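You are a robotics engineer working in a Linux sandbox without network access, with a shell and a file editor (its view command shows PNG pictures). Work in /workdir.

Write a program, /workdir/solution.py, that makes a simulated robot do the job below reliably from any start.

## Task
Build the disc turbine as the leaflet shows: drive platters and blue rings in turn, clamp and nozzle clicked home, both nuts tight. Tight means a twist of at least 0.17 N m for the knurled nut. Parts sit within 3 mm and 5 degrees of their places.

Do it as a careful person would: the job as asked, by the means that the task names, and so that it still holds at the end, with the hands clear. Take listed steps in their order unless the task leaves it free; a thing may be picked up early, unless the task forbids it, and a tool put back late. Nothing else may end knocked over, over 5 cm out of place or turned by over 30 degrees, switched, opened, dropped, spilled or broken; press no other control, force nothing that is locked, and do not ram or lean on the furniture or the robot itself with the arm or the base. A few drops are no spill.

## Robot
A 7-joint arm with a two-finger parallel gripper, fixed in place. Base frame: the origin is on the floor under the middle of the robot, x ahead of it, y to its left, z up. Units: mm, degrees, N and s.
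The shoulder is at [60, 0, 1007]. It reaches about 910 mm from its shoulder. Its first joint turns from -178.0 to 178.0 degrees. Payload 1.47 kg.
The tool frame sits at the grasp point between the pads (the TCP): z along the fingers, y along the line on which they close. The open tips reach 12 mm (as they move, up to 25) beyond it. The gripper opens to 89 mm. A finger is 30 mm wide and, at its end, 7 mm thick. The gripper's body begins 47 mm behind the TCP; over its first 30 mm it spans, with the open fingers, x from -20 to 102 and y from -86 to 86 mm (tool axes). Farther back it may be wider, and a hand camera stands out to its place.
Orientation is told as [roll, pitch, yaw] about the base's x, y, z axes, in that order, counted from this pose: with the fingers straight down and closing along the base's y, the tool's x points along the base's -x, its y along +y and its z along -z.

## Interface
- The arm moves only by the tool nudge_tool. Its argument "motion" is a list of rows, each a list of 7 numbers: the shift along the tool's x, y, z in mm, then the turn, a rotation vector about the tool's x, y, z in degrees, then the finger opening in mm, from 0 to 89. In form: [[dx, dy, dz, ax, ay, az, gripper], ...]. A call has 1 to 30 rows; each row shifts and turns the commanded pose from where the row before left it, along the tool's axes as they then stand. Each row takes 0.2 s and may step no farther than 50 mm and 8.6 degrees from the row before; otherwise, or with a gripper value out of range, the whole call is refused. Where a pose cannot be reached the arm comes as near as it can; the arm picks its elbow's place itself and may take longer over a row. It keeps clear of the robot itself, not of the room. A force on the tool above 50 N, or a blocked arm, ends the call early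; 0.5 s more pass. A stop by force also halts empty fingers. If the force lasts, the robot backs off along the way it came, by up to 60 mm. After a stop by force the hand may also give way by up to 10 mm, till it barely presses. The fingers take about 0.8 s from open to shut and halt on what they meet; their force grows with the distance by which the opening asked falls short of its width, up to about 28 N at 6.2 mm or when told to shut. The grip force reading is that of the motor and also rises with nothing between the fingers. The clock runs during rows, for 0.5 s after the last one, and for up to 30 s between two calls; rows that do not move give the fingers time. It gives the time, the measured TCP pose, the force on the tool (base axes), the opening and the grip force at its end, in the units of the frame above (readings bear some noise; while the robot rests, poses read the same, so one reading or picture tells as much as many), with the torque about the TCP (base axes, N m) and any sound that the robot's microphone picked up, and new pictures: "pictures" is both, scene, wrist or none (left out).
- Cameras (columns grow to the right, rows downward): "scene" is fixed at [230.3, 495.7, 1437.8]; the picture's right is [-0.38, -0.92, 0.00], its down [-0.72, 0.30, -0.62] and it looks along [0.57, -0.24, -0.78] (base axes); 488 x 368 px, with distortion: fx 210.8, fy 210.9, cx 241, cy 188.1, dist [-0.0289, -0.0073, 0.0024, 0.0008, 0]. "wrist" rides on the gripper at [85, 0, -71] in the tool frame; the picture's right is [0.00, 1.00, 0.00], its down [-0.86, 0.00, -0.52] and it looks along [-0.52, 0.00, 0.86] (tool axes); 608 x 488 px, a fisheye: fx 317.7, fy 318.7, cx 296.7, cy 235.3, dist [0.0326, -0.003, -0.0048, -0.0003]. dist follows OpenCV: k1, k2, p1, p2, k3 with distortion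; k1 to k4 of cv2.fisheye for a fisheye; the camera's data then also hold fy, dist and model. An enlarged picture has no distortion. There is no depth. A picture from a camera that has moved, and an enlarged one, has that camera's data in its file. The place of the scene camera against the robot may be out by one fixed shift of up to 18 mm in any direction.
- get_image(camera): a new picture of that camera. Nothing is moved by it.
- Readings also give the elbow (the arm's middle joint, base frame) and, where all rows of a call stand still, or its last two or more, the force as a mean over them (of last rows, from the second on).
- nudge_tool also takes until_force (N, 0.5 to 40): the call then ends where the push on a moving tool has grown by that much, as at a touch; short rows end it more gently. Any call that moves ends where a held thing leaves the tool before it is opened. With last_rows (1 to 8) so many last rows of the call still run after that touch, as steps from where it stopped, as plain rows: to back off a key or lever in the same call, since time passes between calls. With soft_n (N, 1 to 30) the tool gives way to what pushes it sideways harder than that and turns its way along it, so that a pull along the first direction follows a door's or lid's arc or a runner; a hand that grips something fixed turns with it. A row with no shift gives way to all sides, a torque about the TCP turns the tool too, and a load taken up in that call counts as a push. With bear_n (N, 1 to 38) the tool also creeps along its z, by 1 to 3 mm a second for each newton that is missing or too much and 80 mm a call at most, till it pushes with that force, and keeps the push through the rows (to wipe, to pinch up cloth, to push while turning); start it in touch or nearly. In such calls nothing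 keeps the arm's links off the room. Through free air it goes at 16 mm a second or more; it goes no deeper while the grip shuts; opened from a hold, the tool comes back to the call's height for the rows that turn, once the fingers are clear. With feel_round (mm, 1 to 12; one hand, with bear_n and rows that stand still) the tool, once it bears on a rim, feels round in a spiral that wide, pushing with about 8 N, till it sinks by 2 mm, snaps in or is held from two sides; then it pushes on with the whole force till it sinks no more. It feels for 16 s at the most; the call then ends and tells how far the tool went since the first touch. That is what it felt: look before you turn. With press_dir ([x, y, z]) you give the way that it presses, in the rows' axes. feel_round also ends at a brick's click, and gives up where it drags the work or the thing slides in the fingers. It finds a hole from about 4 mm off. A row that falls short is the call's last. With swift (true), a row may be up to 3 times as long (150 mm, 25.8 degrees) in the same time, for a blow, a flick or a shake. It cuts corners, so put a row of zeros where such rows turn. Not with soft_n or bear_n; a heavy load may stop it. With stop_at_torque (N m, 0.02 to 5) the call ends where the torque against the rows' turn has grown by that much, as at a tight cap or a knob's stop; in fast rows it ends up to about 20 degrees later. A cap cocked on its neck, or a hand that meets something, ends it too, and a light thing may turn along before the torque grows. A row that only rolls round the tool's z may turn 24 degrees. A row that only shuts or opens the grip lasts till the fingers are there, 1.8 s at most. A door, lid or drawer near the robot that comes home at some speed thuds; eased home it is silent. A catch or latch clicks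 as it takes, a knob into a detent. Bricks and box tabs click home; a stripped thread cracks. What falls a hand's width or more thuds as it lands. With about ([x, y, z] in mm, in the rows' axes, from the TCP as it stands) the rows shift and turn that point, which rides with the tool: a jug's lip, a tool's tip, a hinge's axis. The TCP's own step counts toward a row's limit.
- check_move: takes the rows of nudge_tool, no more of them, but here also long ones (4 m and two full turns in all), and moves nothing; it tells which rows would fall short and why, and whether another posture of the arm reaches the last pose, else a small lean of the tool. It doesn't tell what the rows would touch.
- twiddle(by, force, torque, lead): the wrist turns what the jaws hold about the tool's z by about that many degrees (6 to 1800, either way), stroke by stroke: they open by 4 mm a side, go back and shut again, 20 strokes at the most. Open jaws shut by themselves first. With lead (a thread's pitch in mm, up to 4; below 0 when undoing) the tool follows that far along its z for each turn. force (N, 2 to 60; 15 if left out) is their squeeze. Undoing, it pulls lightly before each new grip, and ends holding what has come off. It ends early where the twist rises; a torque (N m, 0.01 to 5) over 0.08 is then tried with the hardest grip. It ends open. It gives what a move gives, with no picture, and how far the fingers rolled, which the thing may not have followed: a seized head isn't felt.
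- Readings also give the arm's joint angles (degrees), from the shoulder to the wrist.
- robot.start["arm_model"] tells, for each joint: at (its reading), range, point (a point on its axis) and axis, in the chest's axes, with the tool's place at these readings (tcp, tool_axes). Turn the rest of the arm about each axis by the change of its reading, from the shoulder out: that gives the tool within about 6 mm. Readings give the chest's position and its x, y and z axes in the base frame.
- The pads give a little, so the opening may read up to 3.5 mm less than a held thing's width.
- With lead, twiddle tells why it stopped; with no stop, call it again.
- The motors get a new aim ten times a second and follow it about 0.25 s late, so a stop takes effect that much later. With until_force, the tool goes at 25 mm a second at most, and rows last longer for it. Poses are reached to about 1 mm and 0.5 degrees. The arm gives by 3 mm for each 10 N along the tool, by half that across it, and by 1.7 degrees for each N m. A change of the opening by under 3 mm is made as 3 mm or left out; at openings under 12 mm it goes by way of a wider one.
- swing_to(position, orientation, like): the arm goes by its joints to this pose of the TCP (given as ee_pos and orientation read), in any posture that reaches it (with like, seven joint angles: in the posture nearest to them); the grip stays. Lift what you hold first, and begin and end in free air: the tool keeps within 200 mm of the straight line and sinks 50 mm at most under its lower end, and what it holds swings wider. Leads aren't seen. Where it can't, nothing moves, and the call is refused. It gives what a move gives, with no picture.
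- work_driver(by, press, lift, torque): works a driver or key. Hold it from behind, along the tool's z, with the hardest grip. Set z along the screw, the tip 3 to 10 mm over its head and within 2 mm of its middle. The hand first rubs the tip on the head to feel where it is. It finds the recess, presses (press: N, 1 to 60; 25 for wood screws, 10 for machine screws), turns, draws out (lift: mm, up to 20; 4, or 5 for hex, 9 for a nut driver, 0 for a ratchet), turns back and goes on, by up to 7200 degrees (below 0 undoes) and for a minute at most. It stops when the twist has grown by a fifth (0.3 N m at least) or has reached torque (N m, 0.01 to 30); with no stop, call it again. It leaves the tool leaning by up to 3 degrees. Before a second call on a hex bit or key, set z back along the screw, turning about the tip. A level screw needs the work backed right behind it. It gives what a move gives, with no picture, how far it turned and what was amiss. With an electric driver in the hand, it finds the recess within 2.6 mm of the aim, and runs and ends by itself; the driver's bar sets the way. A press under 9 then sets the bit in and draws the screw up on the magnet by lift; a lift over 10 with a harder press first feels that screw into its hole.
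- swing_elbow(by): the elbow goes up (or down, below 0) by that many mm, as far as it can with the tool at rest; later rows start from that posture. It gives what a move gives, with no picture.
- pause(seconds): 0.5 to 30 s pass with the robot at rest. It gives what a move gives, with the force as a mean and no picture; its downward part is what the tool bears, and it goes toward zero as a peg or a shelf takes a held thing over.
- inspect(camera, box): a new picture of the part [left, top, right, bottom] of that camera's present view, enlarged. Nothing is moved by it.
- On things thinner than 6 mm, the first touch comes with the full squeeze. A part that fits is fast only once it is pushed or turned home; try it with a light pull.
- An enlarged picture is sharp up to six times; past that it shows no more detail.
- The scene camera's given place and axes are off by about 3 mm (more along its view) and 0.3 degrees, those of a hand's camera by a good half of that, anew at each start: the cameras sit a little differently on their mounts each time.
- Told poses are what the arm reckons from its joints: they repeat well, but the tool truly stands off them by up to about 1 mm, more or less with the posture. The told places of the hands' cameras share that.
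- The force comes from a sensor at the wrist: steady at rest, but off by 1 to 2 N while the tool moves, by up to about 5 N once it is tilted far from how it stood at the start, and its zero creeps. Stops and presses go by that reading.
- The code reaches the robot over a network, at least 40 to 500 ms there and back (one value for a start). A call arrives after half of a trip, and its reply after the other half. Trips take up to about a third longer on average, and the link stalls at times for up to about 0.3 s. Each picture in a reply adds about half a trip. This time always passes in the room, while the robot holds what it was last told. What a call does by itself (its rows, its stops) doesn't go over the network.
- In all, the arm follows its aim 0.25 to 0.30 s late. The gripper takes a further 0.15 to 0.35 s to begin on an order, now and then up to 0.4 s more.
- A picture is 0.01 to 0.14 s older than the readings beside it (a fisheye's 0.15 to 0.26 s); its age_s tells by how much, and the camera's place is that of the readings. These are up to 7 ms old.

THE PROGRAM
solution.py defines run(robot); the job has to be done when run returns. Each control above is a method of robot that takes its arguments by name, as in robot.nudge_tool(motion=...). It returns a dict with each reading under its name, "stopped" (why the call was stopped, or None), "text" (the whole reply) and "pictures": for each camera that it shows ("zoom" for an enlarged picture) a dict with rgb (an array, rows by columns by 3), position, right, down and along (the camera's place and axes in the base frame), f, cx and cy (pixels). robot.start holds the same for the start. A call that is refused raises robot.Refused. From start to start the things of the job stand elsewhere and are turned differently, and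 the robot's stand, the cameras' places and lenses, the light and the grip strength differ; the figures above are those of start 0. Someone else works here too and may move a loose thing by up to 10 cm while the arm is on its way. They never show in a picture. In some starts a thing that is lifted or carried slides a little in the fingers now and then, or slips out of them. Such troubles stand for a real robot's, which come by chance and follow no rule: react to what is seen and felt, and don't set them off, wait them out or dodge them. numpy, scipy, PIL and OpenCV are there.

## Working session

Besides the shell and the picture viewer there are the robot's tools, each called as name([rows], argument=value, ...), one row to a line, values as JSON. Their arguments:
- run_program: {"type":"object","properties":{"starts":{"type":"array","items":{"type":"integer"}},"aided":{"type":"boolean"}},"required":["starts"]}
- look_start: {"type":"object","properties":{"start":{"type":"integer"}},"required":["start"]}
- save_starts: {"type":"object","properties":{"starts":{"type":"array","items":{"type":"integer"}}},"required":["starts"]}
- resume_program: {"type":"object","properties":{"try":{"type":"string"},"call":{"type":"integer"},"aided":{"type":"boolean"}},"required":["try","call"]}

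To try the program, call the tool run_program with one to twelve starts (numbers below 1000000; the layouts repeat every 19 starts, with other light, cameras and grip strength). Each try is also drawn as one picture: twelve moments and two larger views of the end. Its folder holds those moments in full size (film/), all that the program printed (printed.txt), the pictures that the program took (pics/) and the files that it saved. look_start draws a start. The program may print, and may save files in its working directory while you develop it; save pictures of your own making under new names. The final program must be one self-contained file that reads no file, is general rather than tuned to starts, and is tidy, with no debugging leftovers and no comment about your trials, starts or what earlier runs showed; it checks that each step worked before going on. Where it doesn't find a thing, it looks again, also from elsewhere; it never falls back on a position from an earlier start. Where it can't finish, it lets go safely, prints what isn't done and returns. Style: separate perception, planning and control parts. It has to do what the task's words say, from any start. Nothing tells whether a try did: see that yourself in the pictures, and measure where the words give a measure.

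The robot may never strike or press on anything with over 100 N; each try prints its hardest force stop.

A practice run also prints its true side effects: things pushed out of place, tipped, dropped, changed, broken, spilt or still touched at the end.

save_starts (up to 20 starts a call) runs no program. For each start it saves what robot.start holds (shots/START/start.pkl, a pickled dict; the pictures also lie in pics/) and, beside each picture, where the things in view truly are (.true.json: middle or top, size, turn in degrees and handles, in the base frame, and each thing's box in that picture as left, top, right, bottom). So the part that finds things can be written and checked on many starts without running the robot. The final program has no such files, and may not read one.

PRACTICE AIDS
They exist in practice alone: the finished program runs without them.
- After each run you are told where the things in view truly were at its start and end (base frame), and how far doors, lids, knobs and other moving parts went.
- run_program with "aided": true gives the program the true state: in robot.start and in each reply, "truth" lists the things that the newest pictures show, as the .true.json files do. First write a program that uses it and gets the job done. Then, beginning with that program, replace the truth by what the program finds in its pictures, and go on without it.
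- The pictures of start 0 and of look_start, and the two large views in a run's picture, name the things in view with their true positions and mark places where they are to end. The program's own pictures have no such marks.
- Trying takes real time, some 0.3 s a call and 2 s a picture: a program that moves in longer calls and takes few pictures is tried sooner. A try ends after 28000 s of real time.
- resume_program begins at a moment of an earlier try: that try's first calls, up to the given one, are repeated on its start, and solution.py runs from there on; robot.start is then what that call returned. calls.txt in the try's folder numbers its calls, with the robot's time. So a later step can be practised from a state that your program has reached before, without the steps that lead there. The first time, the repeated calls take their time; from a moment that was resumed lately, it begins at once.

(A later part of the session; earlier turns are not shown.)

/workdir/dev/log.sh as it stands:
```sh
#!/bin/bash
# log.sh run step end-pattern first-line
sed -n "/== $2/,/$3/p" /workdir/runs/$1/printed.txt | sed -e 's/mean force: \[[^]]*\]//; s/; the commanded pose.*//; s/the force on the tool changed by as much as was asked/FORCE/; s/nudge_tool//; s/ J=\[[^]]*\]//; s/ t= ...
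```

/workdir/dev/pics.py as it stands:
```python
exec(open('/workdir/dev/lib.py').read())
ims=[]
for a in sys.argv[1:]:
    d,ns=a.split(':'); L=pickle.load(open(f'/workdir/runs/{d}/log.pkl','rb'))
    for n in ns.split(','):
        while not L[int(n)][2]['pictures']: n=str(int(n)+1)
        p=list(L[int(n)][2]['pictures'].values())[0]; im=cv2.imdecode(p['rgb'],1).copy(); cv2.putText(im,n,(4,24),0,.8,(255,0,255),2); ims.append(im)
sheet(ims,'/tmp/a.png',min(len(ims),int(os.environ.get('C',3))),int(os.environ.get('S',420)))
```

run_program(starts=[53,54,55,56], aided=true)

```text
start 53: the program ran to its end; ended at 834 s after 269 calls; force stops 0; side effects: none; picture: runs/024_start53/film.png
truly, at the start (base frame, mm): turbine base middle [620.0, 188.0, 779.0], turned -74.0 degrees; rotor hub middle [508.0, 154.0, 759.0], turned 0.0 degrees; drive platter middle [498.0, 428.0, 762.0], turned -91.0 degrees; spacer ring middle [437.0, 32.0, 760.0], turned -90.0 degrees; drive platter middle [540.0, 336.0, 762.0], turned -91.0 degrees; spacer ring middle [495.0, 32.0, 760.0], turned -90.0 degrees; drive platter middle [584.0, 428.0, 762.0], turned -91.0 degrees; spacer ring middle [553.0, 32.0, 760.0], turned -90.0 degrees; drive platter middle [626.0, 335.0, 762.0], turned -91.0 degrees; spacer ring middle [611.0, 32.0, 760.0], turned -90.0 degrees; drive platter middle [670.0, 427.0, 762.0], turned -91.0 degrees; turbine casing middle [456.0, -95.0, 762.0], turned 146.0 degrees; turbine cover middle [708.0, -107.0, 751.0], turned -104.0 degrees; platter clamp middle [748.0, 18.0, 745.0], turned 169.0 degrees; air nozzle middle [498.0, 232.0, 756.0], turned 133.0 degrees; knurled nut middle [434.0, 171.0, 750.0], turned 163.0 degrees
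truly, at the end (base frame, mm): turbine base middle [620.0, 188.0, 779.0], turned -74.0 degrees; rotor hub middle [508.0, 154.0, 759.0], turned 0.0 degrees; drive platter middle [498.0, 428.0, 762.0], turned -91.0 degrees; spacer ring middle [437.0, 33.0, 760.0], turned -90.0 degrees; drive platter middle [539.0, 337.0, 762.0], turned -89.0 degrees; spacer ring middle [495.0, 33.0, 760.0], turned -90.0 degrees; drive platter middle [584.0, 428.0, 762.0], turned -91.0 degrees; spacer ring middle [552.0, 35.0, 760.0], turned -73.0 degrees; drive platter middle [626.0, 335.0, 762.0], turned -91.0 degrees; spacer ring middle [610.0, 32.0, 760.0], turned -106.0 degrees; drive platter middle [670.0, 427.0, 762.0], turned -91.0 degrees; turbine casing middle [610.0, 185.0, 777.0], turned -74.0 degrees; turbine cover middle [621.0, 188.0, 811.0], turned -74.0 degrees; platter clamp middle [748.0, 18.0, 745.0], turned 169.0 degrees; air nozzle middle [570.0, 173.0, 808.0], turned 126.0 degrees; knurled nut middle [434.0, 171.0, 750.0], turned 163.0 degrees
25, 96, -17, 54, -117] mean force: [-0.53, 0.04, -0.08]
#268 r2 nudge_tool {'motion': 6} t=833.5 p=[620.2, 187.5, 880.2] o=[-0.1, 0.4, -33.8] F=[-0.8, 0.0, -0.3] T=[-0.02, -0.12, 0.0] w=42.0 g=0.0 J=[-3, 31, 27, 93, -15, 60, -118] mean force: [-0.73, -0.04, -0.19]
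#269 r2 inspect
       truth turbine cover [621, 188, 811, 0] y-74.0
     fit cover score 0.80 at [620.31 187.45 799.21] yaw 106.2 tilt 0.0 change [  0.66   0.2  -15.02  -0.01   0.03   0.35]
   error [ 0.65  0.19 -1.02] 0.0
                                                                                                                                                                                                                                                                                                                                                                                                                                                                                                                                                                                                                                                                                                                                                                                                                                                                                                                                                                                                                                                                                                                                                                                                                                                                                                                                                                                                                                                                                                                                                                                                                                                                                                                                                                                                                                                                                                                                                                                                                                                                       real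 2024 calls 270

start 54: the program ran to its end; ended at 665 s after 205 calls; force stops 0; side effects: none; picture: runs/024_start54/film.png
truly, at the start (base frame, mm): turbine base middle [417.0, 197.0, 779.0], turned 52.0 degrees; rotor hub middle [457.0, 519.0, 759.0], turned -96.0 degrees; drive platter middle [194.0, 328.0, 762.0], turned -45.0 degrees; spacer ring middle [497.0, 119.0, 760.0], turned -50.0 degrees; drive platter middle [290.0, 293.0, 762.0], turned -45.0 degrees; spacer ring middle [542.0, 156.0, 760.0], turned -50.0 degrees; drive platter middle [255.0, 388.0, 762.0], turned -45.0 degrees; spacer ring middle [586.0, 192.0, 760.0], turned -50.0 degrees; drive platter middle [351.0, 353.0, 762.0], turned -45.0 degrees; spacer ring middle [631.0, 229.0, 760.0], turned -50.0 degrees; drive platter middle [316.0, 449.0, 762.0], turned -45.0 degrees; turbine casing middle [576.0, 9.0, 762.0], turned 37.0 degrees; turbine cover middle [718.0, 78.0, 751.0], turned -37.0 degrees; platter clamp middle [617.0, 332.0, 745.0], turned -123.0 degrees; air nozzle middle [561.0, 406.0, 756.0], turned -134.0 degrees; knurled nut middle [501.0, 398.0, 750.0], turned -62.0 degrees
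truly, at the end (base frame, mm): turbine base middle [417.0, 197.0, 779.0], turned 52.0 degrees; rotor hub middle [457.0, 519.0, 759.0], turned -96.0 degrees; drive platter middle [194.0, 328.0, 762.0], turned -45.0 degrees; spacer ring middle [497.0, 119.0, 760.0], turned -50.0 degrees; drive platter middle [290.0, 293.0, 762.0], turned -45.0 degrees; spacer ring middle [542.0, 156.0, 760.0], turned -50.0 degrees; drive platter middle [255.0, 388.0, 762.0], turned -45.0 degrees; spacer ring middle [586.0, 192.0, 760.0], turned -50.0 degrees; drive platter middle [351.0, 353.0, 762.0], turned -45.0 degrees; spacer ring middle [631.0, 229.0, 760.0], turned -50.0 degrees; drive platter middle [316.0, 449.0, 762.0], turned -45.0 degrees; turbine casing middle [425.0, 191.0, 777.0], turned 52.0 degrees; turbine cover middle [417.0, 197.0, 811.0], turned 52.0 degrees; platter clamp middle [617.0, 332.0, 745.0], turned -123.0 degrees; air nozzle middle [457.0, 165.0, 808.0], turned 112.0 degrees; knurled nut middle [501.0, 398.0, 750.0], turned -62.0 degrees
=[70, 2, -43, 139, 10, 41, 66] mean force: [0.47, -0.43, 0.57]
#204 r2 nudge_tool {'motion': 6} t=664.0 p=[418.1, 195.7, 879.8] o=[-0.1, -5.3, 132.8] F=[0.2, -0.7, 0.7] T=[0.09, 0.03, 0.01] w=41.5 g=0.2 J=[69, -5, -42, 136, 2, 49, 72] mean force: [0.29, -0.58, 0.34]
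#205 r2 inspect
       truth turbine cover [417, 197, 811, 0] y52.0
     fit cover score 0.76 at [416.68 197.25 799.03] yaw 51.8 tilt 0.1 change [ -0.44   0.03 -14.61   0.04   0.06  -0.01]
   error [-0.45  0.04 -0.61] 0.1
                                                                                                                                                                                                                                                                                                                                                                                                                                                                                                                                                                                                                                                                                                                                                                                                                                                                                                                                                                                                                                                                                                                                                                                                                                                                                                                                                                                                                                                                                                                                                                                                                                                                                                                                                                                                                                                                                                                                                                                                                                                                       real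 1366 calls 206

start 55: the program ran to its end; ended at 1020 s after 299 calls; force stops 0; side effects: none; picture: runs/024_start55/film.png
truly, at the start (base frame, mm): turbine base middle [527.0, 218.0, 779.0], turned -47.0 degrees; rotor hub middle [453.0, 86.0, 759.0], turned -125.0 degrees; drive platter middle [333.0, 359.0, 762.0], turned -44.0 degrees; spacer ring middle [534.0, 13.0, 760.0], turned -45.0 degrees; drive platter middle [429.0, 327.0, 762.0], turned -44.0 degrees; spacer ring middle [575.0, 54.0, 760.0], turned -45.0 degrees; drive platter middle [393.0, 422.0, 762.0], turned -44.0 degrees; spacer ring middle [616.0, 95.0, 760.0], turned -45.0 degrees; drive platter middle [489.0, 389.0, 762.0], turned -44.0 degrees; spacer ring middle [657.0, 136.0, 760.0], turned -45.0 degrees; drive platter middle [452.0, 484.0, 762.0], turned -44.0 degrees; turbine casing middle [655.0, -79.0, 762.0], turned -129.0 degrees; turbine cover middle [765.0, 83.0, 751.0], turned 142.0 degrees; platter clamp middle [712.0, 16.0, 745.0], turned 37.0 degrees; air nozzle middle [708.0, 222.0, 756.0], turned 108.0 degrees; knurled nut middle [643.0, 260.0, 750.0], turned -55.0 degrees
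truly, at the end (base frame, mm): turbine base middle [527.0, 218.0, 779.0], turned -47.0 degrees; rotor hub middle [453.0, 86.0, 759.0], turned -125.0 degrees; drive platter middle [333.0, 359.0, 762.0], turned -44.0 degrees; spacer ring middle [533.0, 14.0, 760.0], turned -45.0 degrees; drive platter middle [429.0, 327.0, 762.0], turned -44.0 degrees; spacer ring middle [574.0, 55.0, 760.0], turned -45.0 degrees; drive platter middle [393.0, 422.0, 762.0], turned -44.0 degrees; spacer ring middle [615.0, 96.0, 760.0], turned -45.0 degrees; drive platter middle [489.0, 389.0, 762.0], turned -44.0 degrees; spacer ring middle [660.0, 134.0, 761.0], turned -47.0 degrees; drive platter middle [452.0, 484.0, 762.0], turned -44.0 degrees; turbine casing middle [534.0, 223.0, 777.0], turned 133.0 degrees; turbine cover middle [527.0, 218.0, 811.0], turned 133.0 degrees; platter clamp middle [712.0, 16.0, 745.0], turned 37.0 degrees; air nozzle middle [564.0, 251.0, 807.0], turned -167.0 degrees; knurled nut middle [643.0, 260.0, 750.0], turned -55.0 degrees
, 116, -13, 46, -86] mean force: [-0.37, -0.2, -0.23]
#298 r1 nudge_tool {'motion': 6} t=1020.3 p=[527.6, 218.0, 880.0] o=[0.0, -1.2, -59.2] F=[-0.4, -0.2, -0.2] T=[0.03, -0.03, -0.02] w=41.9 g=0.1 J=[1, 16, 26, 114, -10, 52, -88] mean force: [-0.53, -0.17, -0.34]
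#299 r2 inspect
       truth turbine cover [527, 218, 811, 0] y133.0
     fit cover score 0.75 at [527.89 217.9  798.96] yaw 132.6 tilt 0.1 change [  0.35   0.86 -14.68  -0.08  -0.02  -0.18]
   error [ 0.35  0.84 -0.68] 0.1
                                                                                                                                                                                                                                                                                                                                                                                                                                                                                                                                                                                                                                                                                                                                                                                                                                                                                                                                                                                                                                                                                                                                                                                                                                                                                                                                                                                                                                                                                                                                                                                                                                                                                                                                                                                                                                                                                                                                                                                                                                                                       real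 1910 calls 300

start 56: the program ran to its end; ended at 1404 s after 384 calls; force stops 0; side effects: none; picture: runs/024_start56/film.png
truly, at the start (base frame, mm): turbine base middle [486.0, 401.0, 779.0], turned -52.0 degrees; rotor hub middle [490.0, 139.0, 759.0], turned -42.0 degrees; drive platter middle [237.0, 492.0, 762.0], turned -46.0 degrees; spacer ring middle [551.0, 231.0, 760.0], turned -39.0 degrees; drive platter middle [331.0, 455.0, 762.0], turned -46.0 degrees; spacer ring middle [587.0, 276.0, 760.0], turned -39.0 degrees; drive platter middle [299.0, 552.0, 762.0], turned -46.0 degrees; spacer ring middle [624.0, 321.0, 760.0], turned -39.0 degrees; drive platter middle [393.0, 515.0, 762.0], turned -46.0 degrees; spacer ring middle [660.0, 366.0, 760.0], turned -39.0 degrees; drive platter middle [361.0, 611.0, 762.0], turned -46.0 degrees; turbine casing middle [625.0, 124.0, 762.0], turned -60.0 degrees; turbine cover middle [761.0, 285.0, 751.0], turned -139.0 degrees; platter clamp middle [402.0, 188.0, 745.0], turned -154.0 degrees; air nozzle middle [444.0, 298.0, 756.0], turned 28.0 degrees; knurled nut middle [400.0, 286.0, 750.0], turned -66.0 degrees
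truly, at the end (base frame, mm): turbine base middle [486.0, 401.0, 779.0], turned -52.0 degrees; rotor hub middle [490.0, 139.0, 759.0], turned -42.0 degrees; drive platter middle [237.0, 492.0, 762.0], turned -46.0 degrees; spacer ring middle [551.0, 231.0, 760.0], turned -39.0 degrees; drive platter middle [331.0, 455.0, 762.0], turned -46.0 degrees; drive platter middle [299.0, 552.0, 762.0], turned -46.0 degrees; spacer ring middle [624.0, 321.0, 760.0], turned -39.0 degrees; drive platter middle [393.0, 515.0, 762.0], turned -46.0 degrees; spacer ring middle [660.0, 366.0, 760.0], turned -39.0 degrees; drive platter middle [361.0, 611.0, 762.0], turned -46.0 degrees; turbine casing middle [479.0, 396.0, 777.0], turned -52.0 degrees; turbine cover middle [487.0, 402.0, 811.0], turned -52.0 degrees; platter clamp middle [402.0, 188.0, 745.0], turned -154.0 degrees; air nozzle middle [355.0, 352.0, 756.0], turned -10.0 degrees; knurled nut middle [400.0, 286.0, 750.0], turned -66.0 degrees; knurled nut middle [461.0, 623.0, 750.0], turned -93.0 degrees
, 19, -3, 112, 15, 38, -45] mean force: [0.76, -0.48, 0.15]
#383 r3 nudge_tool {'motion': 17} t=1403.4 p=[482.3, 398.5, 899.6] o=[0.2, 0.2, -21.6] F=[0.6, -0.8, 0.3] T=[0.13, 0.12, -0.01] w=42.1 g=0.0 J=[36, 25, 8, 96, -4, 60, -113] mean force: [0.63, -0.73, 0.28]
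#384 r2 inspect
       truth turbine cover [487, 402, 811, 0] y-52.0
     fit cover score 0.67 at [486.77 401.98 799.51] yaw 128.2 tilt 0.0 change [  0.82   0.33 -14.33  -0.     0.    -0.05]
   error [ 0.82  0.33 -0.33] 0.0
                                                                                                                                                                                                                                                                                                                                                                                                                                                                                                                                                                                                                                                                                                                                                                                                                                                                                                                                                                                                                                                                                                                                                                                                                                                                                                                                                                                                                                                                                                                                                                                                                                                                                                                                                                                                                                                                                                                                                                                                                                                                       real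 2473 calls 385
```

```bash
cd /workdir && for s in 53 54 55 56; do echo "--- $s"; grep -E "^[a-z]+( [0-9])?: |stray|^==|snap|thud|pop" runs/024_start$s/printed.txt | sed -E 's/ nudge_tool.*heard/ heard/; s/ pause.*heard/ heard/' | cut -c1-130; done
```

```text
--- 53
   stray casing near [ 450. -104.  773.] score 0.00 mid [ 449.63 -103.82  795.17] tilt 0 283s
   stray casing near [ 532. -113.  773.] score 0.41 mid [ 533.14 -113.82  762.01] tilt 0 163s
== casing
   stray casing near [ 530. -102.  789.] score 0.33 mid [ 529.99 -103.72  779.05] tilt 90 117s
#99 r3 heard: thud | stopped in row 4: the held thing left the tool; the commanded pose is now the measured one
casing: stopped in row 4: the held thing left the tool; the commanded pose is now the measured one
   stray casing near [578. -86. 865.] score 0.00 mid [578.4  -86.32 887.69] tilt 0 188s
   stray casing near [626.  70. 762.] score 0.26 mid [635.    65.19 798.81] tilt 90 115s
   stray casing near [ 558. -114.  793.] score 0.42 mid [ 560.65 -112.34  761.84] tilt 0 98s
== nozzle
drop: at [571. 174. 880.]
nozzle: dropped for the test
nozzle: it is not on its seat
   stray nozzle near [571. 174. 791.] score 0.00 mid [570.71 174.02 807.16] tilt 0 41s
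   stray nozzle near [550. 284. 745.] score 0.51 mid [547.99 286.32 748.78] tilt 69 29s
#232 r2 heard: snap
== cover
drop: at [646. 140. 880.]
cover: dropped for the test
   stray cover near [646. 139. 863.] score 0.56 mid [663.48  98.75 766.07] tilt 1 46s
--- 54
== casing
   stray casing near [569.   5. 788.] score 0.36 mid [569.29   9.37 778.95] tilt 90 202s
   stray casing near [468. 324. 781.] score 0.40 mid [467.96 321.89 762.27] tilt 0 181s
== nozzle
drop: at [560. 406. 861.]
nozzle: dropped for the test
   stray nozzle near [560. 406. 841.] score 0.46 mid [558.43 377.03 746.65] tilt 90 64s
#134 r2 heard: snap
== cover
drop: at [718.  78. 874.]
cover: dropped for the test
   stray cover near [718.  78. 857.] score 0.70 mid [718.99  80.23 750.11] tilt 0 55s
cover: it is no longer where it was seen
   stray cover near [719.  80. 756.] score 0.00 mid [718.98  80.02 767.22] tilt 0 45s
   stray cover near [759. 164. 757.] score 0.76 mid [759.35 163.9  750.24] tilt 0 45s
--- 55
== casing
   stray casing near [664. -96. 791.] score 0.29 mid [ 664.   -104.37  786.4 ] tilt 90 192s
   stray casing near [647.  23. 787.] score 0.45 mid [634.15   4.71 761.97] tilt 0 161s
== nozzle
#100 r4 heard: thud
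drop: at [571. 249. 881.]
nozzle: dropped for the test
   stray nozzle near [572. 249. 861.] score 0.00 mid [571.52 249.07 876.95] tilt 0 42s
   stray nozzle near [630. 208. 745.] score 0.54 mid [627.03 210.15 746.57] tilt 90 34s
nozzle: the fingers met something
   stray nozzle near [627. 210. 746.] score 0.49 mid [627.18 210.06 746.45] tilt 90 44s
drag: [630. 211. 778.] [40.  0.  0.]
   stray nozzle near [651. 210. 746.] score 0.46 mid [636.46 210.25 746.51] tilt 90 71s
   stray nozzle near [634.  23. 762.] score 0.49 mid [643.42  42.47 746.63] tilt 90 53s
nozzle: the fingers did not close on it
   stray nozzle near [645.  44. 746.] score 0.50 mid [646.08  40.48 746.7 ] tilt 90 42s
drag: [644.  36. 778.] [ -0. -40.   0.]
   stray nozzle near [646.  17. 747.] score 0.45 mid [645.26  40.26 746.67] tilt 90 51s
   stray nozzle near [636.  15. 757.] score 0.64 mid [637.03  12.04 755.78] tilt 0 46s
#263 r2 heard: snap
== cover
#275 r4 heard: thud
drop: at [626. 148. 880.]
cover: dropped for the test
   stray cover near [626. 149. 863.] score 0.70 mid [669.41 104.82 767.24] tilt 17 44s
--- 56
== casing
   stray casing near [636. 140. 792.] score 0.32 mid [636.57 146.56 786.78] tilt 90 204s
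   stray casing near [567. 160. 786.] score 0.39 mid [565.31 154.   762.4 ] tilt 0 178s
== nozzle
drop: at [445. 298. 880.]
nozzle: dropped for the test
   stray nozzle near [445. 298. 861.] score 0.46 mid [447.38 324.45 747.47] tilt 90 66s
drag: [445. 319. 779.] [ -0. -40.   0.]
   stray nozzle near [447. 301. 747.] score 0.50 mid [447.36 324.35 747.02] tilt 90 40s
   stray nozzle near [468. 221. 763.] score 0.49 mid [469.64 202.37 747.17] tilt 90 69s
nozzle: the fingers did not close on it
   stray nozzle near [470. 203. 747.] score 0.51 mid [468.97 204.52 746.89] tilt 90 42s
drag: [467. 210. 778.] [-10.  39.   0.]
   stray nozzle near [463. 227. 747.] score 0.46 mid [468.9  204.72 747.17] tilt 90 52s
nozzle: the fingers did not close on it
   stray nozzle near [471. 205. 747.] score 0.48 mid [468.85 207.03 747.16] tilt 90 47s
drag: [466. 209. 779.] [-35.  20.   0.]
   stray nozzle near [448. 219. 747.] score 0.49 mid [467.83 207.64 747.12] tilt 90 41s
nozzle: the fingers did not close on it
   stray nozzle near [472. 209. 747.] score 0.47 mid [467.95 209.51 746.68] tilt 90 41s
drag: [466. 211. 778.] [-35.  20.   0.]
   stray nozzle near [447. 221. 747.] score 0.48 mid [468.34 210.03 746.69] tilt 90 40s
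#234 r3 heard: thud | stopped in row 8: the held thing left the tool; the commanded pose is now the measured one
nozzle: stopped in row 8: the held thing left the tool; the commanded pose is now the measured one
   stray nozzle near [348. 335. 829.] score 0.00 mid [348.17 334.97 845.08] tilt 0 38s
   stray nozzle near [464. 370. 745.] score 0.00 mid [464.   370.   760.59] tilt 0 27s
   stray nozzle near [354. 302. 745.] score 0.51 mid [356.82 301.13 747.53] tilt 90 28s
   stray nozzle near [520. 180. 757.] score 0.42 mid [517.23 182.23 754.68] tilt 0 37s
nozzle: it did not go in
defeat: the nozzle could not be fitted
== cover
drop: at [757. 282. 861.]
cover: dropped for the test
   stray cover near [760. 286. 841.] score 0.72 mid [757.68 288.55 750.73] tilt 0 32s
```

```bash
cd /workdir && W=170 dev/log.sh 024_start56 nozzle "== cover" | grep -vE "inspect" | grep -E "grasps|fit|truth|\{1\}|nozzle|lower|drag|stopped" | sed -E 's/ F=.*\] w=/ w=/; s/change.*//' | cut -c1-130 | sed -n 4,150p
```

```text
 grasps 6 cost 2.0 lean 0 side 310 0.0s
 lower [-0.3 0.2 31.5]
 fit nozzle score 0.64 at [444.45 298.36 739.74] yaw 27.4 tilt 0.0 
 lower [ 0.3 -0.4 -0.4]
#100 {1} p=[444.8,298.0,774.6] o=[0.0,0.1,87.3] w=14.0 
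 truth air nozzle [447,324,747,90] y-5.0
nozzle: dropped for the test
#104 {1} p=[444.8,298.0,879.5] o=[-0.1,-0.1,87.3] w=26.1 
 stray nozzle near [445. 298. 861.] score 0.46 mid [447.38 324.45 747.47] tilt 90 66s
 grasps 760 cost 129.9 lean 16 side 135 2.6s
drag: [445. 319. 779.] [ -0. -40. 0.]
#114 {30,uf: 3.0} p=[444.9,318.7,778.4] o=[0.1,-0.1,99.9] w=0.0 stopped in row 30: FORCE
 lower [-0.4 -0.1 -0.7]
 stray nozzle near [447. 301. 747.] score 0.50 mid [447.36 324.35 747.02] tilt 90 40s
 grasps 760 cost 97.8 lean 0 side 134 1.7s
 fit nozzle score 0.59 at [446.4 308.68 746.81] yaw 175.7 tilt 90.0 
 grasps 760 cost 97.7 lean 0 side 133 3.2s
 lower [-0.1 -0.3 23.5]
 fit nozzle score 0.57 at [446.47 308.87 746.35] yaw 175.4 tilt 89.3 
 lower [ 0.5 -0.2 0.5]
#128 {1} p=[447.5,314.5,766.1] o=[0.2,0.7,-94.8] w=16.0 
 truth air nozzle [448,324,861,90] y-5.0
 fit nozzle score 0.67 at [446.9 308.52 860.09] yaw 175.3 tilt 89.1 
 truth air nozzle [468,220,878,30] y-95.0
 fit nozzle score 0.67 at [464.43 226.86 863.95] yaw 29.2 tilt 29.5 
#137 {15,uf: 3.5} p=[457.4,239.3,765.5] o=[0.2,60.1,119.5] w=16.0 stopped in row 11: FORCE
 lower [-0.7 0.8 0. ]
#138 {1} p=[457.4,239.3,765.4] o=[0.2,60.1,119.5] w=25.7 
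 truth air nozzle [469,202,747,90] y43.0
 stray nozzle near [468. 221. 763.] score 0.49 mid [469.64 202.37 747.17] tilt 90 69s
 grasps 760 cost 75.4 lean 15 side 253 2.8s
#147 {1} p=[474.4,196.6,880.4] o=[0.2,-19.9,132.4] w=25.7 
 fit nozzle score 0.66 at [459.07 213.92 746.65] yaw 42.6 tilt 89.4 
 grasps 760 cost 75.1 lean 15 side 253 2.6s
 lower [-0.2 0.7 19.4]
 fit nozzle score 0.67 at [459.27 214.09 746.57] yaw 42.6 tilt 89.3 
 lower [-0.3 0.7 0.9]
#153 {1} p=[477.6,194.4,777.0] o=[-0.2,-19.9,132.3] w=0.0 
nozzle: the fingers did not close on it
#154 {1} p=[477.6,194.5,776.8] o=[-0.1,-20.0,132.2] w=26.1 
 truth air nozzle [469,204,747,90] y33.0
 stray nozzle near [470. 203. 747.] score 0.51 mid [468.97 204.52 746.89] tilt 90 42s
 grasps 760 cost 100.1 lean 0 side 263 3.5s
drag: [467. 210. 778.] [-10. 39. 0.]
#163 {30,uf: 3.0} p=[467.4,210.5,778.5] o=[0.0,0.1,-32.6] w=0.0 stopped in row 30: FORCE
 lower [0.3 0.3 0. ]
 stray nozzle near [463. 227. 747.] score 0.46 mid [468.9 204.72 747.17] tilt 90 52s
 grasps 760 cost 74.5 lean 15 side 262 1.5s
 fit nozzle score 0.65 at [459.98 217.83 746.66] yaw 34.1 tilt 89.4 
 grasps 760 cost 73.3 lean 15 side 262 1.6s
 lower [-0.3 0.3 19.5]
 fit nozzle score 0.64 at [460.5 217.4 746.52] yaw 34.1 tilt 89.1 
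 lower [-0.5 0.4 0.9]
#177 {1} p=[477.1,196.7,777.2] o=[0.0,-19.5,123.8] w=0.0 
nozzle: the fingers did not close on it
#178 {1} p=[477.0,196.7,776.7] o=[0.0,-19.6,123.8] w=26.1 
 truth air nozzle [468,207,747,90] y31.0
 stray nozzle near [471. 205. 747.] score 0.48 mid [468.85 207.03 747.16] tilt 90 47s
 grasps 760 cost 102.4 lean 0 side 266 2.8s
drag: [466. 209. 779.] [-35. 20. 0.]
#187 {30,uf: 3.0} p=[466.3,209.3,778.2] o=[-0.1,0.0,-32.9] w=0.0 stopped in row 30: FORCE
 lower [ 0. 0.6 -0.6]
 stray nozzle near [448. 219. 747.] score 0.49 mid [467.83 207.64 747.12] tilt 90 41s
 grasps 760 cost 74.9 lean 15 side 268 1.6s
 fit nozzle score 0.65 at [460.28 221.71 746.59] yaw 28.2 tilt 89.4 
 grasps 760 cost 73.4 lean 15 side 268 1.6s
 lower [-0.5 0.5 19.9]
 fit nozzle score 0.63 at [460.92 221.41 746.51] yaw 28.0 tilt 89.2 
 lower [0.1 0.7 0.6]
#201 {1} p=[476.2,199.4,777.5] o=[-0.7,-19.7,118.2] w=0.0 
nozzle: the fingers did not close on it
#202 {1} p=[476.1,199.5,777.0] o=[-0.7,-19.7,118.2] w=26.1 
 truth air nozzle [468,209,747,90] y26.0
 stray nozzle near [472. 209. 747.] score 0.47 mid [467.95 209.51 746.68] tilt 90 41s
 grasps 760 cost 102.3 lean 0 side 272 1.6s
drag: [466. 211. 778.] [-35. 20. 0.]
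#211 {30,uf: 3.0} p=[465.3,211.6,778.4] o=[0.1,0.2,-32.5] w=0.0 stopped in row 30: FORCE
 lower [-0.2 0.2 0.1]
 stray nozzle near [447. 221. 747.] score 0.48 mid [468.34 210.03 746.69] tilt 90 40s
 grasps 760 cost 74.8 lean 15 side 271 1.5s
 fit nozzle score 0.65 at [461.57 224.51 746.46] yaw 25.6 tilt 89.5 
 grasps 760 cost 73.5 lean 15 side 271 1.6s
 lower [ 0.1 -0.2 19.4]
 fit nozzle score 0.62 at [462.09 224.18 746.38] yaw 25.5 tilt 89.6 
 lower [ 0.1 -0. -0.2]
#226 {1} p=[474.4,198.2,768.7] o=[0.1,50.1,-64.2] w=16.0 
 truth air nozzle [469,209,857,90] y25.0
 fit nozzle score 0.62 at [462.47 223.64 856.7 ] yaw 25.4 tilt 89.5 
 truth air nozzle [349,335,863,10] y170.0
 fit nozzle score 0.68 at [350.24 334.14 847.18] yaw -130.6 tilt 9.4 
#234 {30,uf: 3.5} p=[363.2,321.7,846.0] o=[0.0,-30.3,138.7] w=0.0 heard: thud | stopped in row 8: the held thing left the tool
nozzle: stopped in row 8: the held thing left the tool
#235 {1} p=[363.3,321.8,846.2] o=[0.0,-30.2,138.7] w=26.1 
 truth air nozzle [357,301,747,90] y-127.0
 stray nozzle near [348. 335. 829.] score 0.00 mid [348.17 334.97 845.08] tilt 0 38s
 stray nozzle near [464. 370. 745.] score 0.00 mid [464. 370. 760.59] tilt 0 27s
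 stray nozzle near [354. 302. 745.] score 0.51 mid [356.82 301.13 747.53] tilt 90 28s
 grasps 760 cost 76.1 lean 15 side 262 1.2s
 fit nozzle score 0.65 at [344.34 310.93 747. ] yaw 52.8 tilt 89.4 
 grasps 760 cost 75.0 lean 15 side 262 1.2s
 lower [-0.5 0.8 19.4]
 fit nozzle score 0.64 at [344.77 310.3 746.46] yaw 52.8 tilt 89.1 
 lower [-0.6 0.7 -0.5]
#280 {1} p=[362.5,297.1,769.3] o=[0.1,-19.7,142.8] w=16.0 
 truth air nozzle [357,301,858,90] y-127.0
 fit nozzle score 0.65 at [344.42 310.99 857.03] yaw 52.7 tilt 90.1 
 truth air nozzle [520,180,869,10] y-69.0
 fit nozzle score 0.53 at [518.48 181.76 853.71] yaw 56.9 tilt 9.4 
#288 {15,uf: 3.5} p=[503.9,192.4,767.2] o=[0.1,59.8,141.6] w=16.0 stopped in row 9: FORCE
 lower [-0.9 1.2 0.4]
#289 {1} p=[503.9,192.4,767.2] o=[0.1,59.8,141.6] w=25.7 
 truth air nozzle [517,181,756,0] y-69.0
 stray nozzle near [520. 180. 757.] score 0.42 mid [517.23 182.23 754.68] tilt 0 37s
 grasps 6 cost 0.8 lean 0 side 330 0.0s
 fit nozzle score 0.66 at [517.75 181.12 739.36] yaw -8.7 tilt 0.0 
 grasps 6 cost 0.8 lean 0 side 330 0.0s
 lower [-0.4 0.6 32.4]
 fit nozzle score 0.66 at [517.85 181.43 739.84] yaw -8.5 tilt 0.0 
 lower [-0.1 0.5 1.1]
#303 {1} p=[517.7,181.8,776.1] o=[0.0,0.1,-68.6] w=14.0 
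 truth air nozzle [446,372,858,0] y-52.0
 fit nozzle score 0.60 at [445.88 372.35 842.83] yaw 8.1 tilt 1.3 
 fit base score 0.62 at [485.79 401.92 739.69] yaw 128.2 tilt 0.0 
 fit base score 0.62 at [485.79 401.92 739.69] yaw 128.2 tilt 0.0 
#308 {23,uf: 6.0} p=[446.2,371.1,836.2] o=[0.0,1.2,-51.9] w=14.0 stopped in row 19: FORCE
 lower [-0.3 0.9 7.4]
 truth air nozzle [446,371,819,1] y-52.0
 fit nozzle score 0.60 at [446. 371.2 803.42] yaw 7.7 tilt 0.5 
#311 {15,uf: 6.0} p=[446.4,370.7,836.2] o=[0.1,1.9,-51.4] w=14.0 stopped in row 11: FORCE
 lower [0.3 0.6 7.5]
 fit nozzle score 0.62 at [445.81 371.35 804.1 ] yaw 8.6 tilt 0.2 
#314 {15,uf: 6.0} p=[446.3,370.5,836.1] o=[0.1,1.9,-51.4] w=14.0 stopped in row 11: FORCE
 lower [-0.7 0.3 7.3]
 fit nozzle score 0.62 at [446.01 371.53 804.06] yaw 8.6 tilt 0.2 
#317 {15,uf: 6.0} p=[446.3,371.0,836.9] o=[0.1,1.9,-51.9] w=14.0 stopped in row 10: FORCE
 lower [0.3 0.5 8.1]
 fit nozzle score 0.58 at [445.5 371.82 804.83] yaw 8.2 tilt 0.3 
#320 {16,uf: 6.0} p=[446.5,370.4,836.2] o=[0.4,1.4,-51.9] w=14.0 stopped in row 12: FORCE
 lower [-0.1 0.8 7.5]
 fit nozzle score 0.61 at [445.92 371.16 803.98] yaw 7.8 tilt 0.3 
#323 {15,uf: 6.0} p=[446.6,371.4,837.2] o=[0.0,1.8,-51.4] w=14.0 stopped in row 10: FORCE
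 lower [-0.6 1. 8.4]
 truth air nozzle [446,372,820,2] y-51.0
 fit nozzle score 0.60 at [446.21 372.21 804. ] yaw 8.7 tilt 1.0 
#326 {16,uf: 6.0} p=[445.1,370.9,837.0] o=[0.2,0.7,-51.9] w=14.0 stopped in row 10: FORCE
 lower [0.2 0.6 7.7]
 truth air nozzle [444,371,820,1] y-52.0
```

```bash
cd /workdir && W=200 dev/log.sh 024_start56 nozzle "== cover" | grep -vE "inspect" | sed -n '/^#308/,$p' | grep -E "uf|lower|truth" | cut -c1-130; for d in runs/01[6-9]_* runs/02[0-4]_*; do echo -n "$(basename $d): "; sed -n '/== nozzle/,/== cover/p' $d/printed.txt | awk '/fit base/{f=1} f&&/^   lower/{printf "%s ", $0} /snap/{exit}' | sed 's/   lower//g' | cut -c1-150; echo; done | grep -v '^$' | grep '\['
```

```text
#308 {23,uf: 6.0} p=[446.2,371.1,836.2] o=[0.0,1.2,-51.9] F=[0.0,-0.5,1.1] T=[0.05,0.05,0.0] w=14.0 stopped in row 19: FORCE
 lower [-0.3 0.9 7.4]
 truth air nozzle [446,371,819,1] y-52.0
#311 {15,uf: 6.0} p=[446.4,370.7,836.2] o=[0.1,1.9,-51.4] F=[0.0,-0.3,0.9] T=[0.04,0.04,0.0] w=14.0 stopped in row 11: FORCE
 lower [0.3 0.6 7.5]
#314 {15,uf: 6.0} p=[446.3,370.5,836.1] o=[0.1,1.9,-51.4] F=[0.0,-0.4,0.8] T=[0.03,0.07,0.0] w=14.0 stopped in row 11: FORCE
 lower [-0.7 0.3 7.3]
#317 {15,uf: 6.0} p=[446.3,371.0,836.9] o=[0.1,1.9,-51.9] F=[0.1,-0.8,1.4] T=[0.05,0.08,0.0] w=14.0 stopped in row 10: FORCE
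 lower [0.3 0.5 8.1]
#320 {16,uf: 6.0} p=[446.5,370.4,836.2] o=[0.4,1.4,-51.9] F=[0.4,-0.3,0.4] T=[0.08,0.05,0.0] w=14.0 stopped in row 12: FORCE
 lower [-0.1 0.8 7.5]
#323 {15,uf: 6.0} p=[446.6,371.4,837.2] o=[0.0,1.8,-51.4] F=[-0.6,-1.8,1.2] T=[0.02,0.1,0.0] w=14.0 stopped in row 10: FORCE
 lower [-0.6 1. 8.4]
 truth air nozzle [446,372,820,2] y-51.0
#326 {16,uf: 6.0} p=[445.1,370.9,837.0] o=[0.2,0.7,-51.9] F=[0.3,-0.5,1.0] T=[0.06,0.06,0.01] w=14.0 stopped in row 10: FORCE
 lower [0.2 0.6 7.7]
 truth air nozzle [444,371,820,1] y-52.0
#329 {16,uf: 6.0} p=[447.0,370.3,835.9] o=[0.5,1.8,-51.5] F=[0.7,-0.2,0.8] T=[0.06,0.09,0.0] w=14.0 stopped in row 12: FORCE
 lower [-0.4 1.1 7.6]
 truth air nozzle [447,370,819,2] y-51.0
#332 {16,uf: 6.0} p=[445.3,372.4,837.8] o=[1.2,1.6,-52.0] F=[0.3,-0.4,1.0] T=[0.07,0.05,0.0] w=14.0 stopped in row 10: FORCE
 lower [-0.2 1.2 8.8]
#336 {16,uf: 6.0} p=[446.5,368.1,837.9] o=[1.7,-3.1,-52.0] F=[0.2,-1.1,1.0] T=[0.14,0.09,0.0] w=14.0 stopped in row 8: FORCE
 lower [-0.1 1. 11.3]
 truth air nozzle [447,367,821,3] y-52.0
#339 {15,uf: 6.0} p=[446.8,370.6,835.4] o=[1.6,1.4,-51.5] F=[0.1,-1.1,0.6] T=[0.07,0.12,0.0] w=14.0 stopped in row 10: FORCE
 lower [-0.5 0.4 7.1]
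 truth air nozzle [447,371,858,3] y-51.0
 truth air nozzle [356,353,858,4] y-10.0
#348 {30,uf: 3.5} p=[355.9,353.0,780.9] o=[0.0,1.3,-9.9] F=[0.4,-0.7,0.6] T=[0.11,0.08,0.0] w=14.0 
#349 {13,uf: 3.5} p=[356.0,353.1,778.2] o=[0.0,1.3,-9.9] F=[0.3,-0.6,0.8] T=[0.1,0.07,-0.01] w=14.0 stopped in row 6: FORCE
 lower [-0.3 -0.1 0.4]
017_start114:  [ 0.8 -0.2  7.7]  [0.6 0.3 6. ] 
017_start119:  [0.6 0.4 7.4]  [0.5 0.1 7.9]  [0.6 0.1 7.8]  [ 0.9 -0.8  8.8]  [ 0.7 -0.   8.3]  [ 0.5 -0.4  8.5]  [0.8 0.  6.3] 
017_start120:  [-0.4  0.3  7. ] 
017_start121:  [0.4 0.2 6.5] 
017_start123:  [0.3 0.1 6.4] 
018_start191:  [0.2 0.2 6.8] 
018_start200:  [-0.1  0.2  5.4] 
018_start201:  [0.3 0.  7.9]  [ 0.2 -0.1  6. ] 
018_start202:  [ 0.3 -0.   8.1]  [ 0.2 -0.3  7.8]  [0.  0.3 8.6]  [0.4 0.3 8.3]  [0.1 0.6 8.8]  [-0.2  0.3  9. ]  [0.2 0.3 8.3]  [0.1 0.3 9.5]  [-0.6 -0.4  8.2]  [0
018_start204:  [0.3 0.2 6.8] 
020_start55:  [-0.4  0.2  8.1]  [-0.   0.9  7.9]  [-0.   0.3  8.2]  [-0.2  0.7  9.8]  [0.2 0.2 8.8]  [-0.1  0.3  8.8]  [-0.1  0.3  8.5]  [0.6 0.1 8.8]  [-0.2 -0.3 
020_start56:  [ 0.4 -0.8  8.7]  [ 0.4 -0.7  8.3]  [ 1.  -0.1  9.1]  [ 0.4 -0.   8.9]  [-0.1 -0.5  8.8]  [0.4 0.3 8.7]  [0.2 0.  8.8]  [0.1 0.1 9.1]  [ 0.3 -0.   8.
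021_start203:  [0.4 0.4 7.2]  [ 0.1 -0.2  6.4] 
021_start205:  [0.9 0.1 8.3]  [0.9 0.3 6.1] 
021_start206:  [0.8 0.  8. ]  [ 1.2 -0.2  8. ]  [0.8 0.1 8.2]  [ 0.6 -0.   7.3]  [ 0.1 -0.3  7.8]  [ 0.7 -0.6  7.8]  [ 0.7 -0.8  8. ]  [ 0.6 -0.4  9. ]  [ 0.5 -0.1 
021_start207:  [ 0.7 -0.1  8.2]  [0.5 0.2 6.6] 
021_start208:  [ 0.5 -0.5  7.2]  [ 0.2 -0.3  8. ]  [ 0.2 -0.9  8.1]  [ 0.9 -0.4  7.6]  [ 0.6 -0.   5.8] 
021_start217:  [ 1.  -0.5  7.5]  [ 0.5 -0.6  7.5]  [ 0.5 -0.3  7.4]  [ 0.3 -0.6  6.9] 
024_start53:  [ 0.5 -0.1  5.5] 
024_start54:  [ 1.3 -0.3  8.1]  [ 1.2 -0.6  7.6]  [ 0.6 -0.   7.5]  [ 1.1 -0.6  6.7] 
024_start55:  [ 0.7 -0.1  7.1]  [ 0.2 -0.3  7.9]  [ 1.  -0.1  7.1]  [0.4 0.2 7.5]  [0.5 0.  7. ] 
024_start56:  [-0.3  0.9  7.4]  [0.3 0.6 7.5]  [-0.7  0.3  7.3]  [0.3 0.5 8.1]  [-0.1  0.8  7.5]  [-0.6  1.   8.4]  [0.2 0.6 7.7]  [-0.4  1.1  7.6]  [-0.2  1.2  8.
```

```bash
cd /workdir && python3 dev/pics.py 024_start56:306,310,313,322,328,331; sed -n '/== casing/,/== nozzle/p' runs/024_start56/printed.txt | grep -E "fit|error|truth|lower" | tail -12 | cut -c1-150
```

```text
     fit casing score 0.47 at [565.52 153.91 740.3 ] yaw 125.6 tilt 0.0 change [ 0.21 -0.1   0.45  0.    0.   -0.02]
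   lower [ 0.3  0.5 41.5]
     fit casing score 0.43 at [565.52 153.93 740.41] yaw 125.5 tilt 0.0 change [-0.    0.02  0.11  0.    0.   -0.03]
   lower [-0.   0.6 -1.8]
       truth turbine casing [478, 396, 865, 0] y-52.0
     fit casing score 0.37 at [485.26 402.1  841.96] yaw -51.8 tilt 0.2 change [-0.07 -0.06  0.85 -0.03 -0.07  0.09]
     fit base score 0.63 at [485.61 402.02 739.56] yaw 128.1 tilt 0.0 change [-0.03  0.17 -0.27  0.01  0.01 -0.  ]
     fit base score 0.63 at [485.61 402.02 739.56] yaw 128.1 tilt 0.0 change [-0.03  0.17 -0.27  0.01  0.01 -0.  ]
   lower [ 0.6  0.4 -0.8]
       truth turbine casing [479, 396, 777, 0] y-52.0
     fit casing score 0.43 at [485.73 402.62 754.57] yaw -51.7 tilt 0.3 change [ 0.23  0.58 -0.57  0.06  0.26  0.16]
   error [ 0.12  0.6  -0.57] 0.3
```

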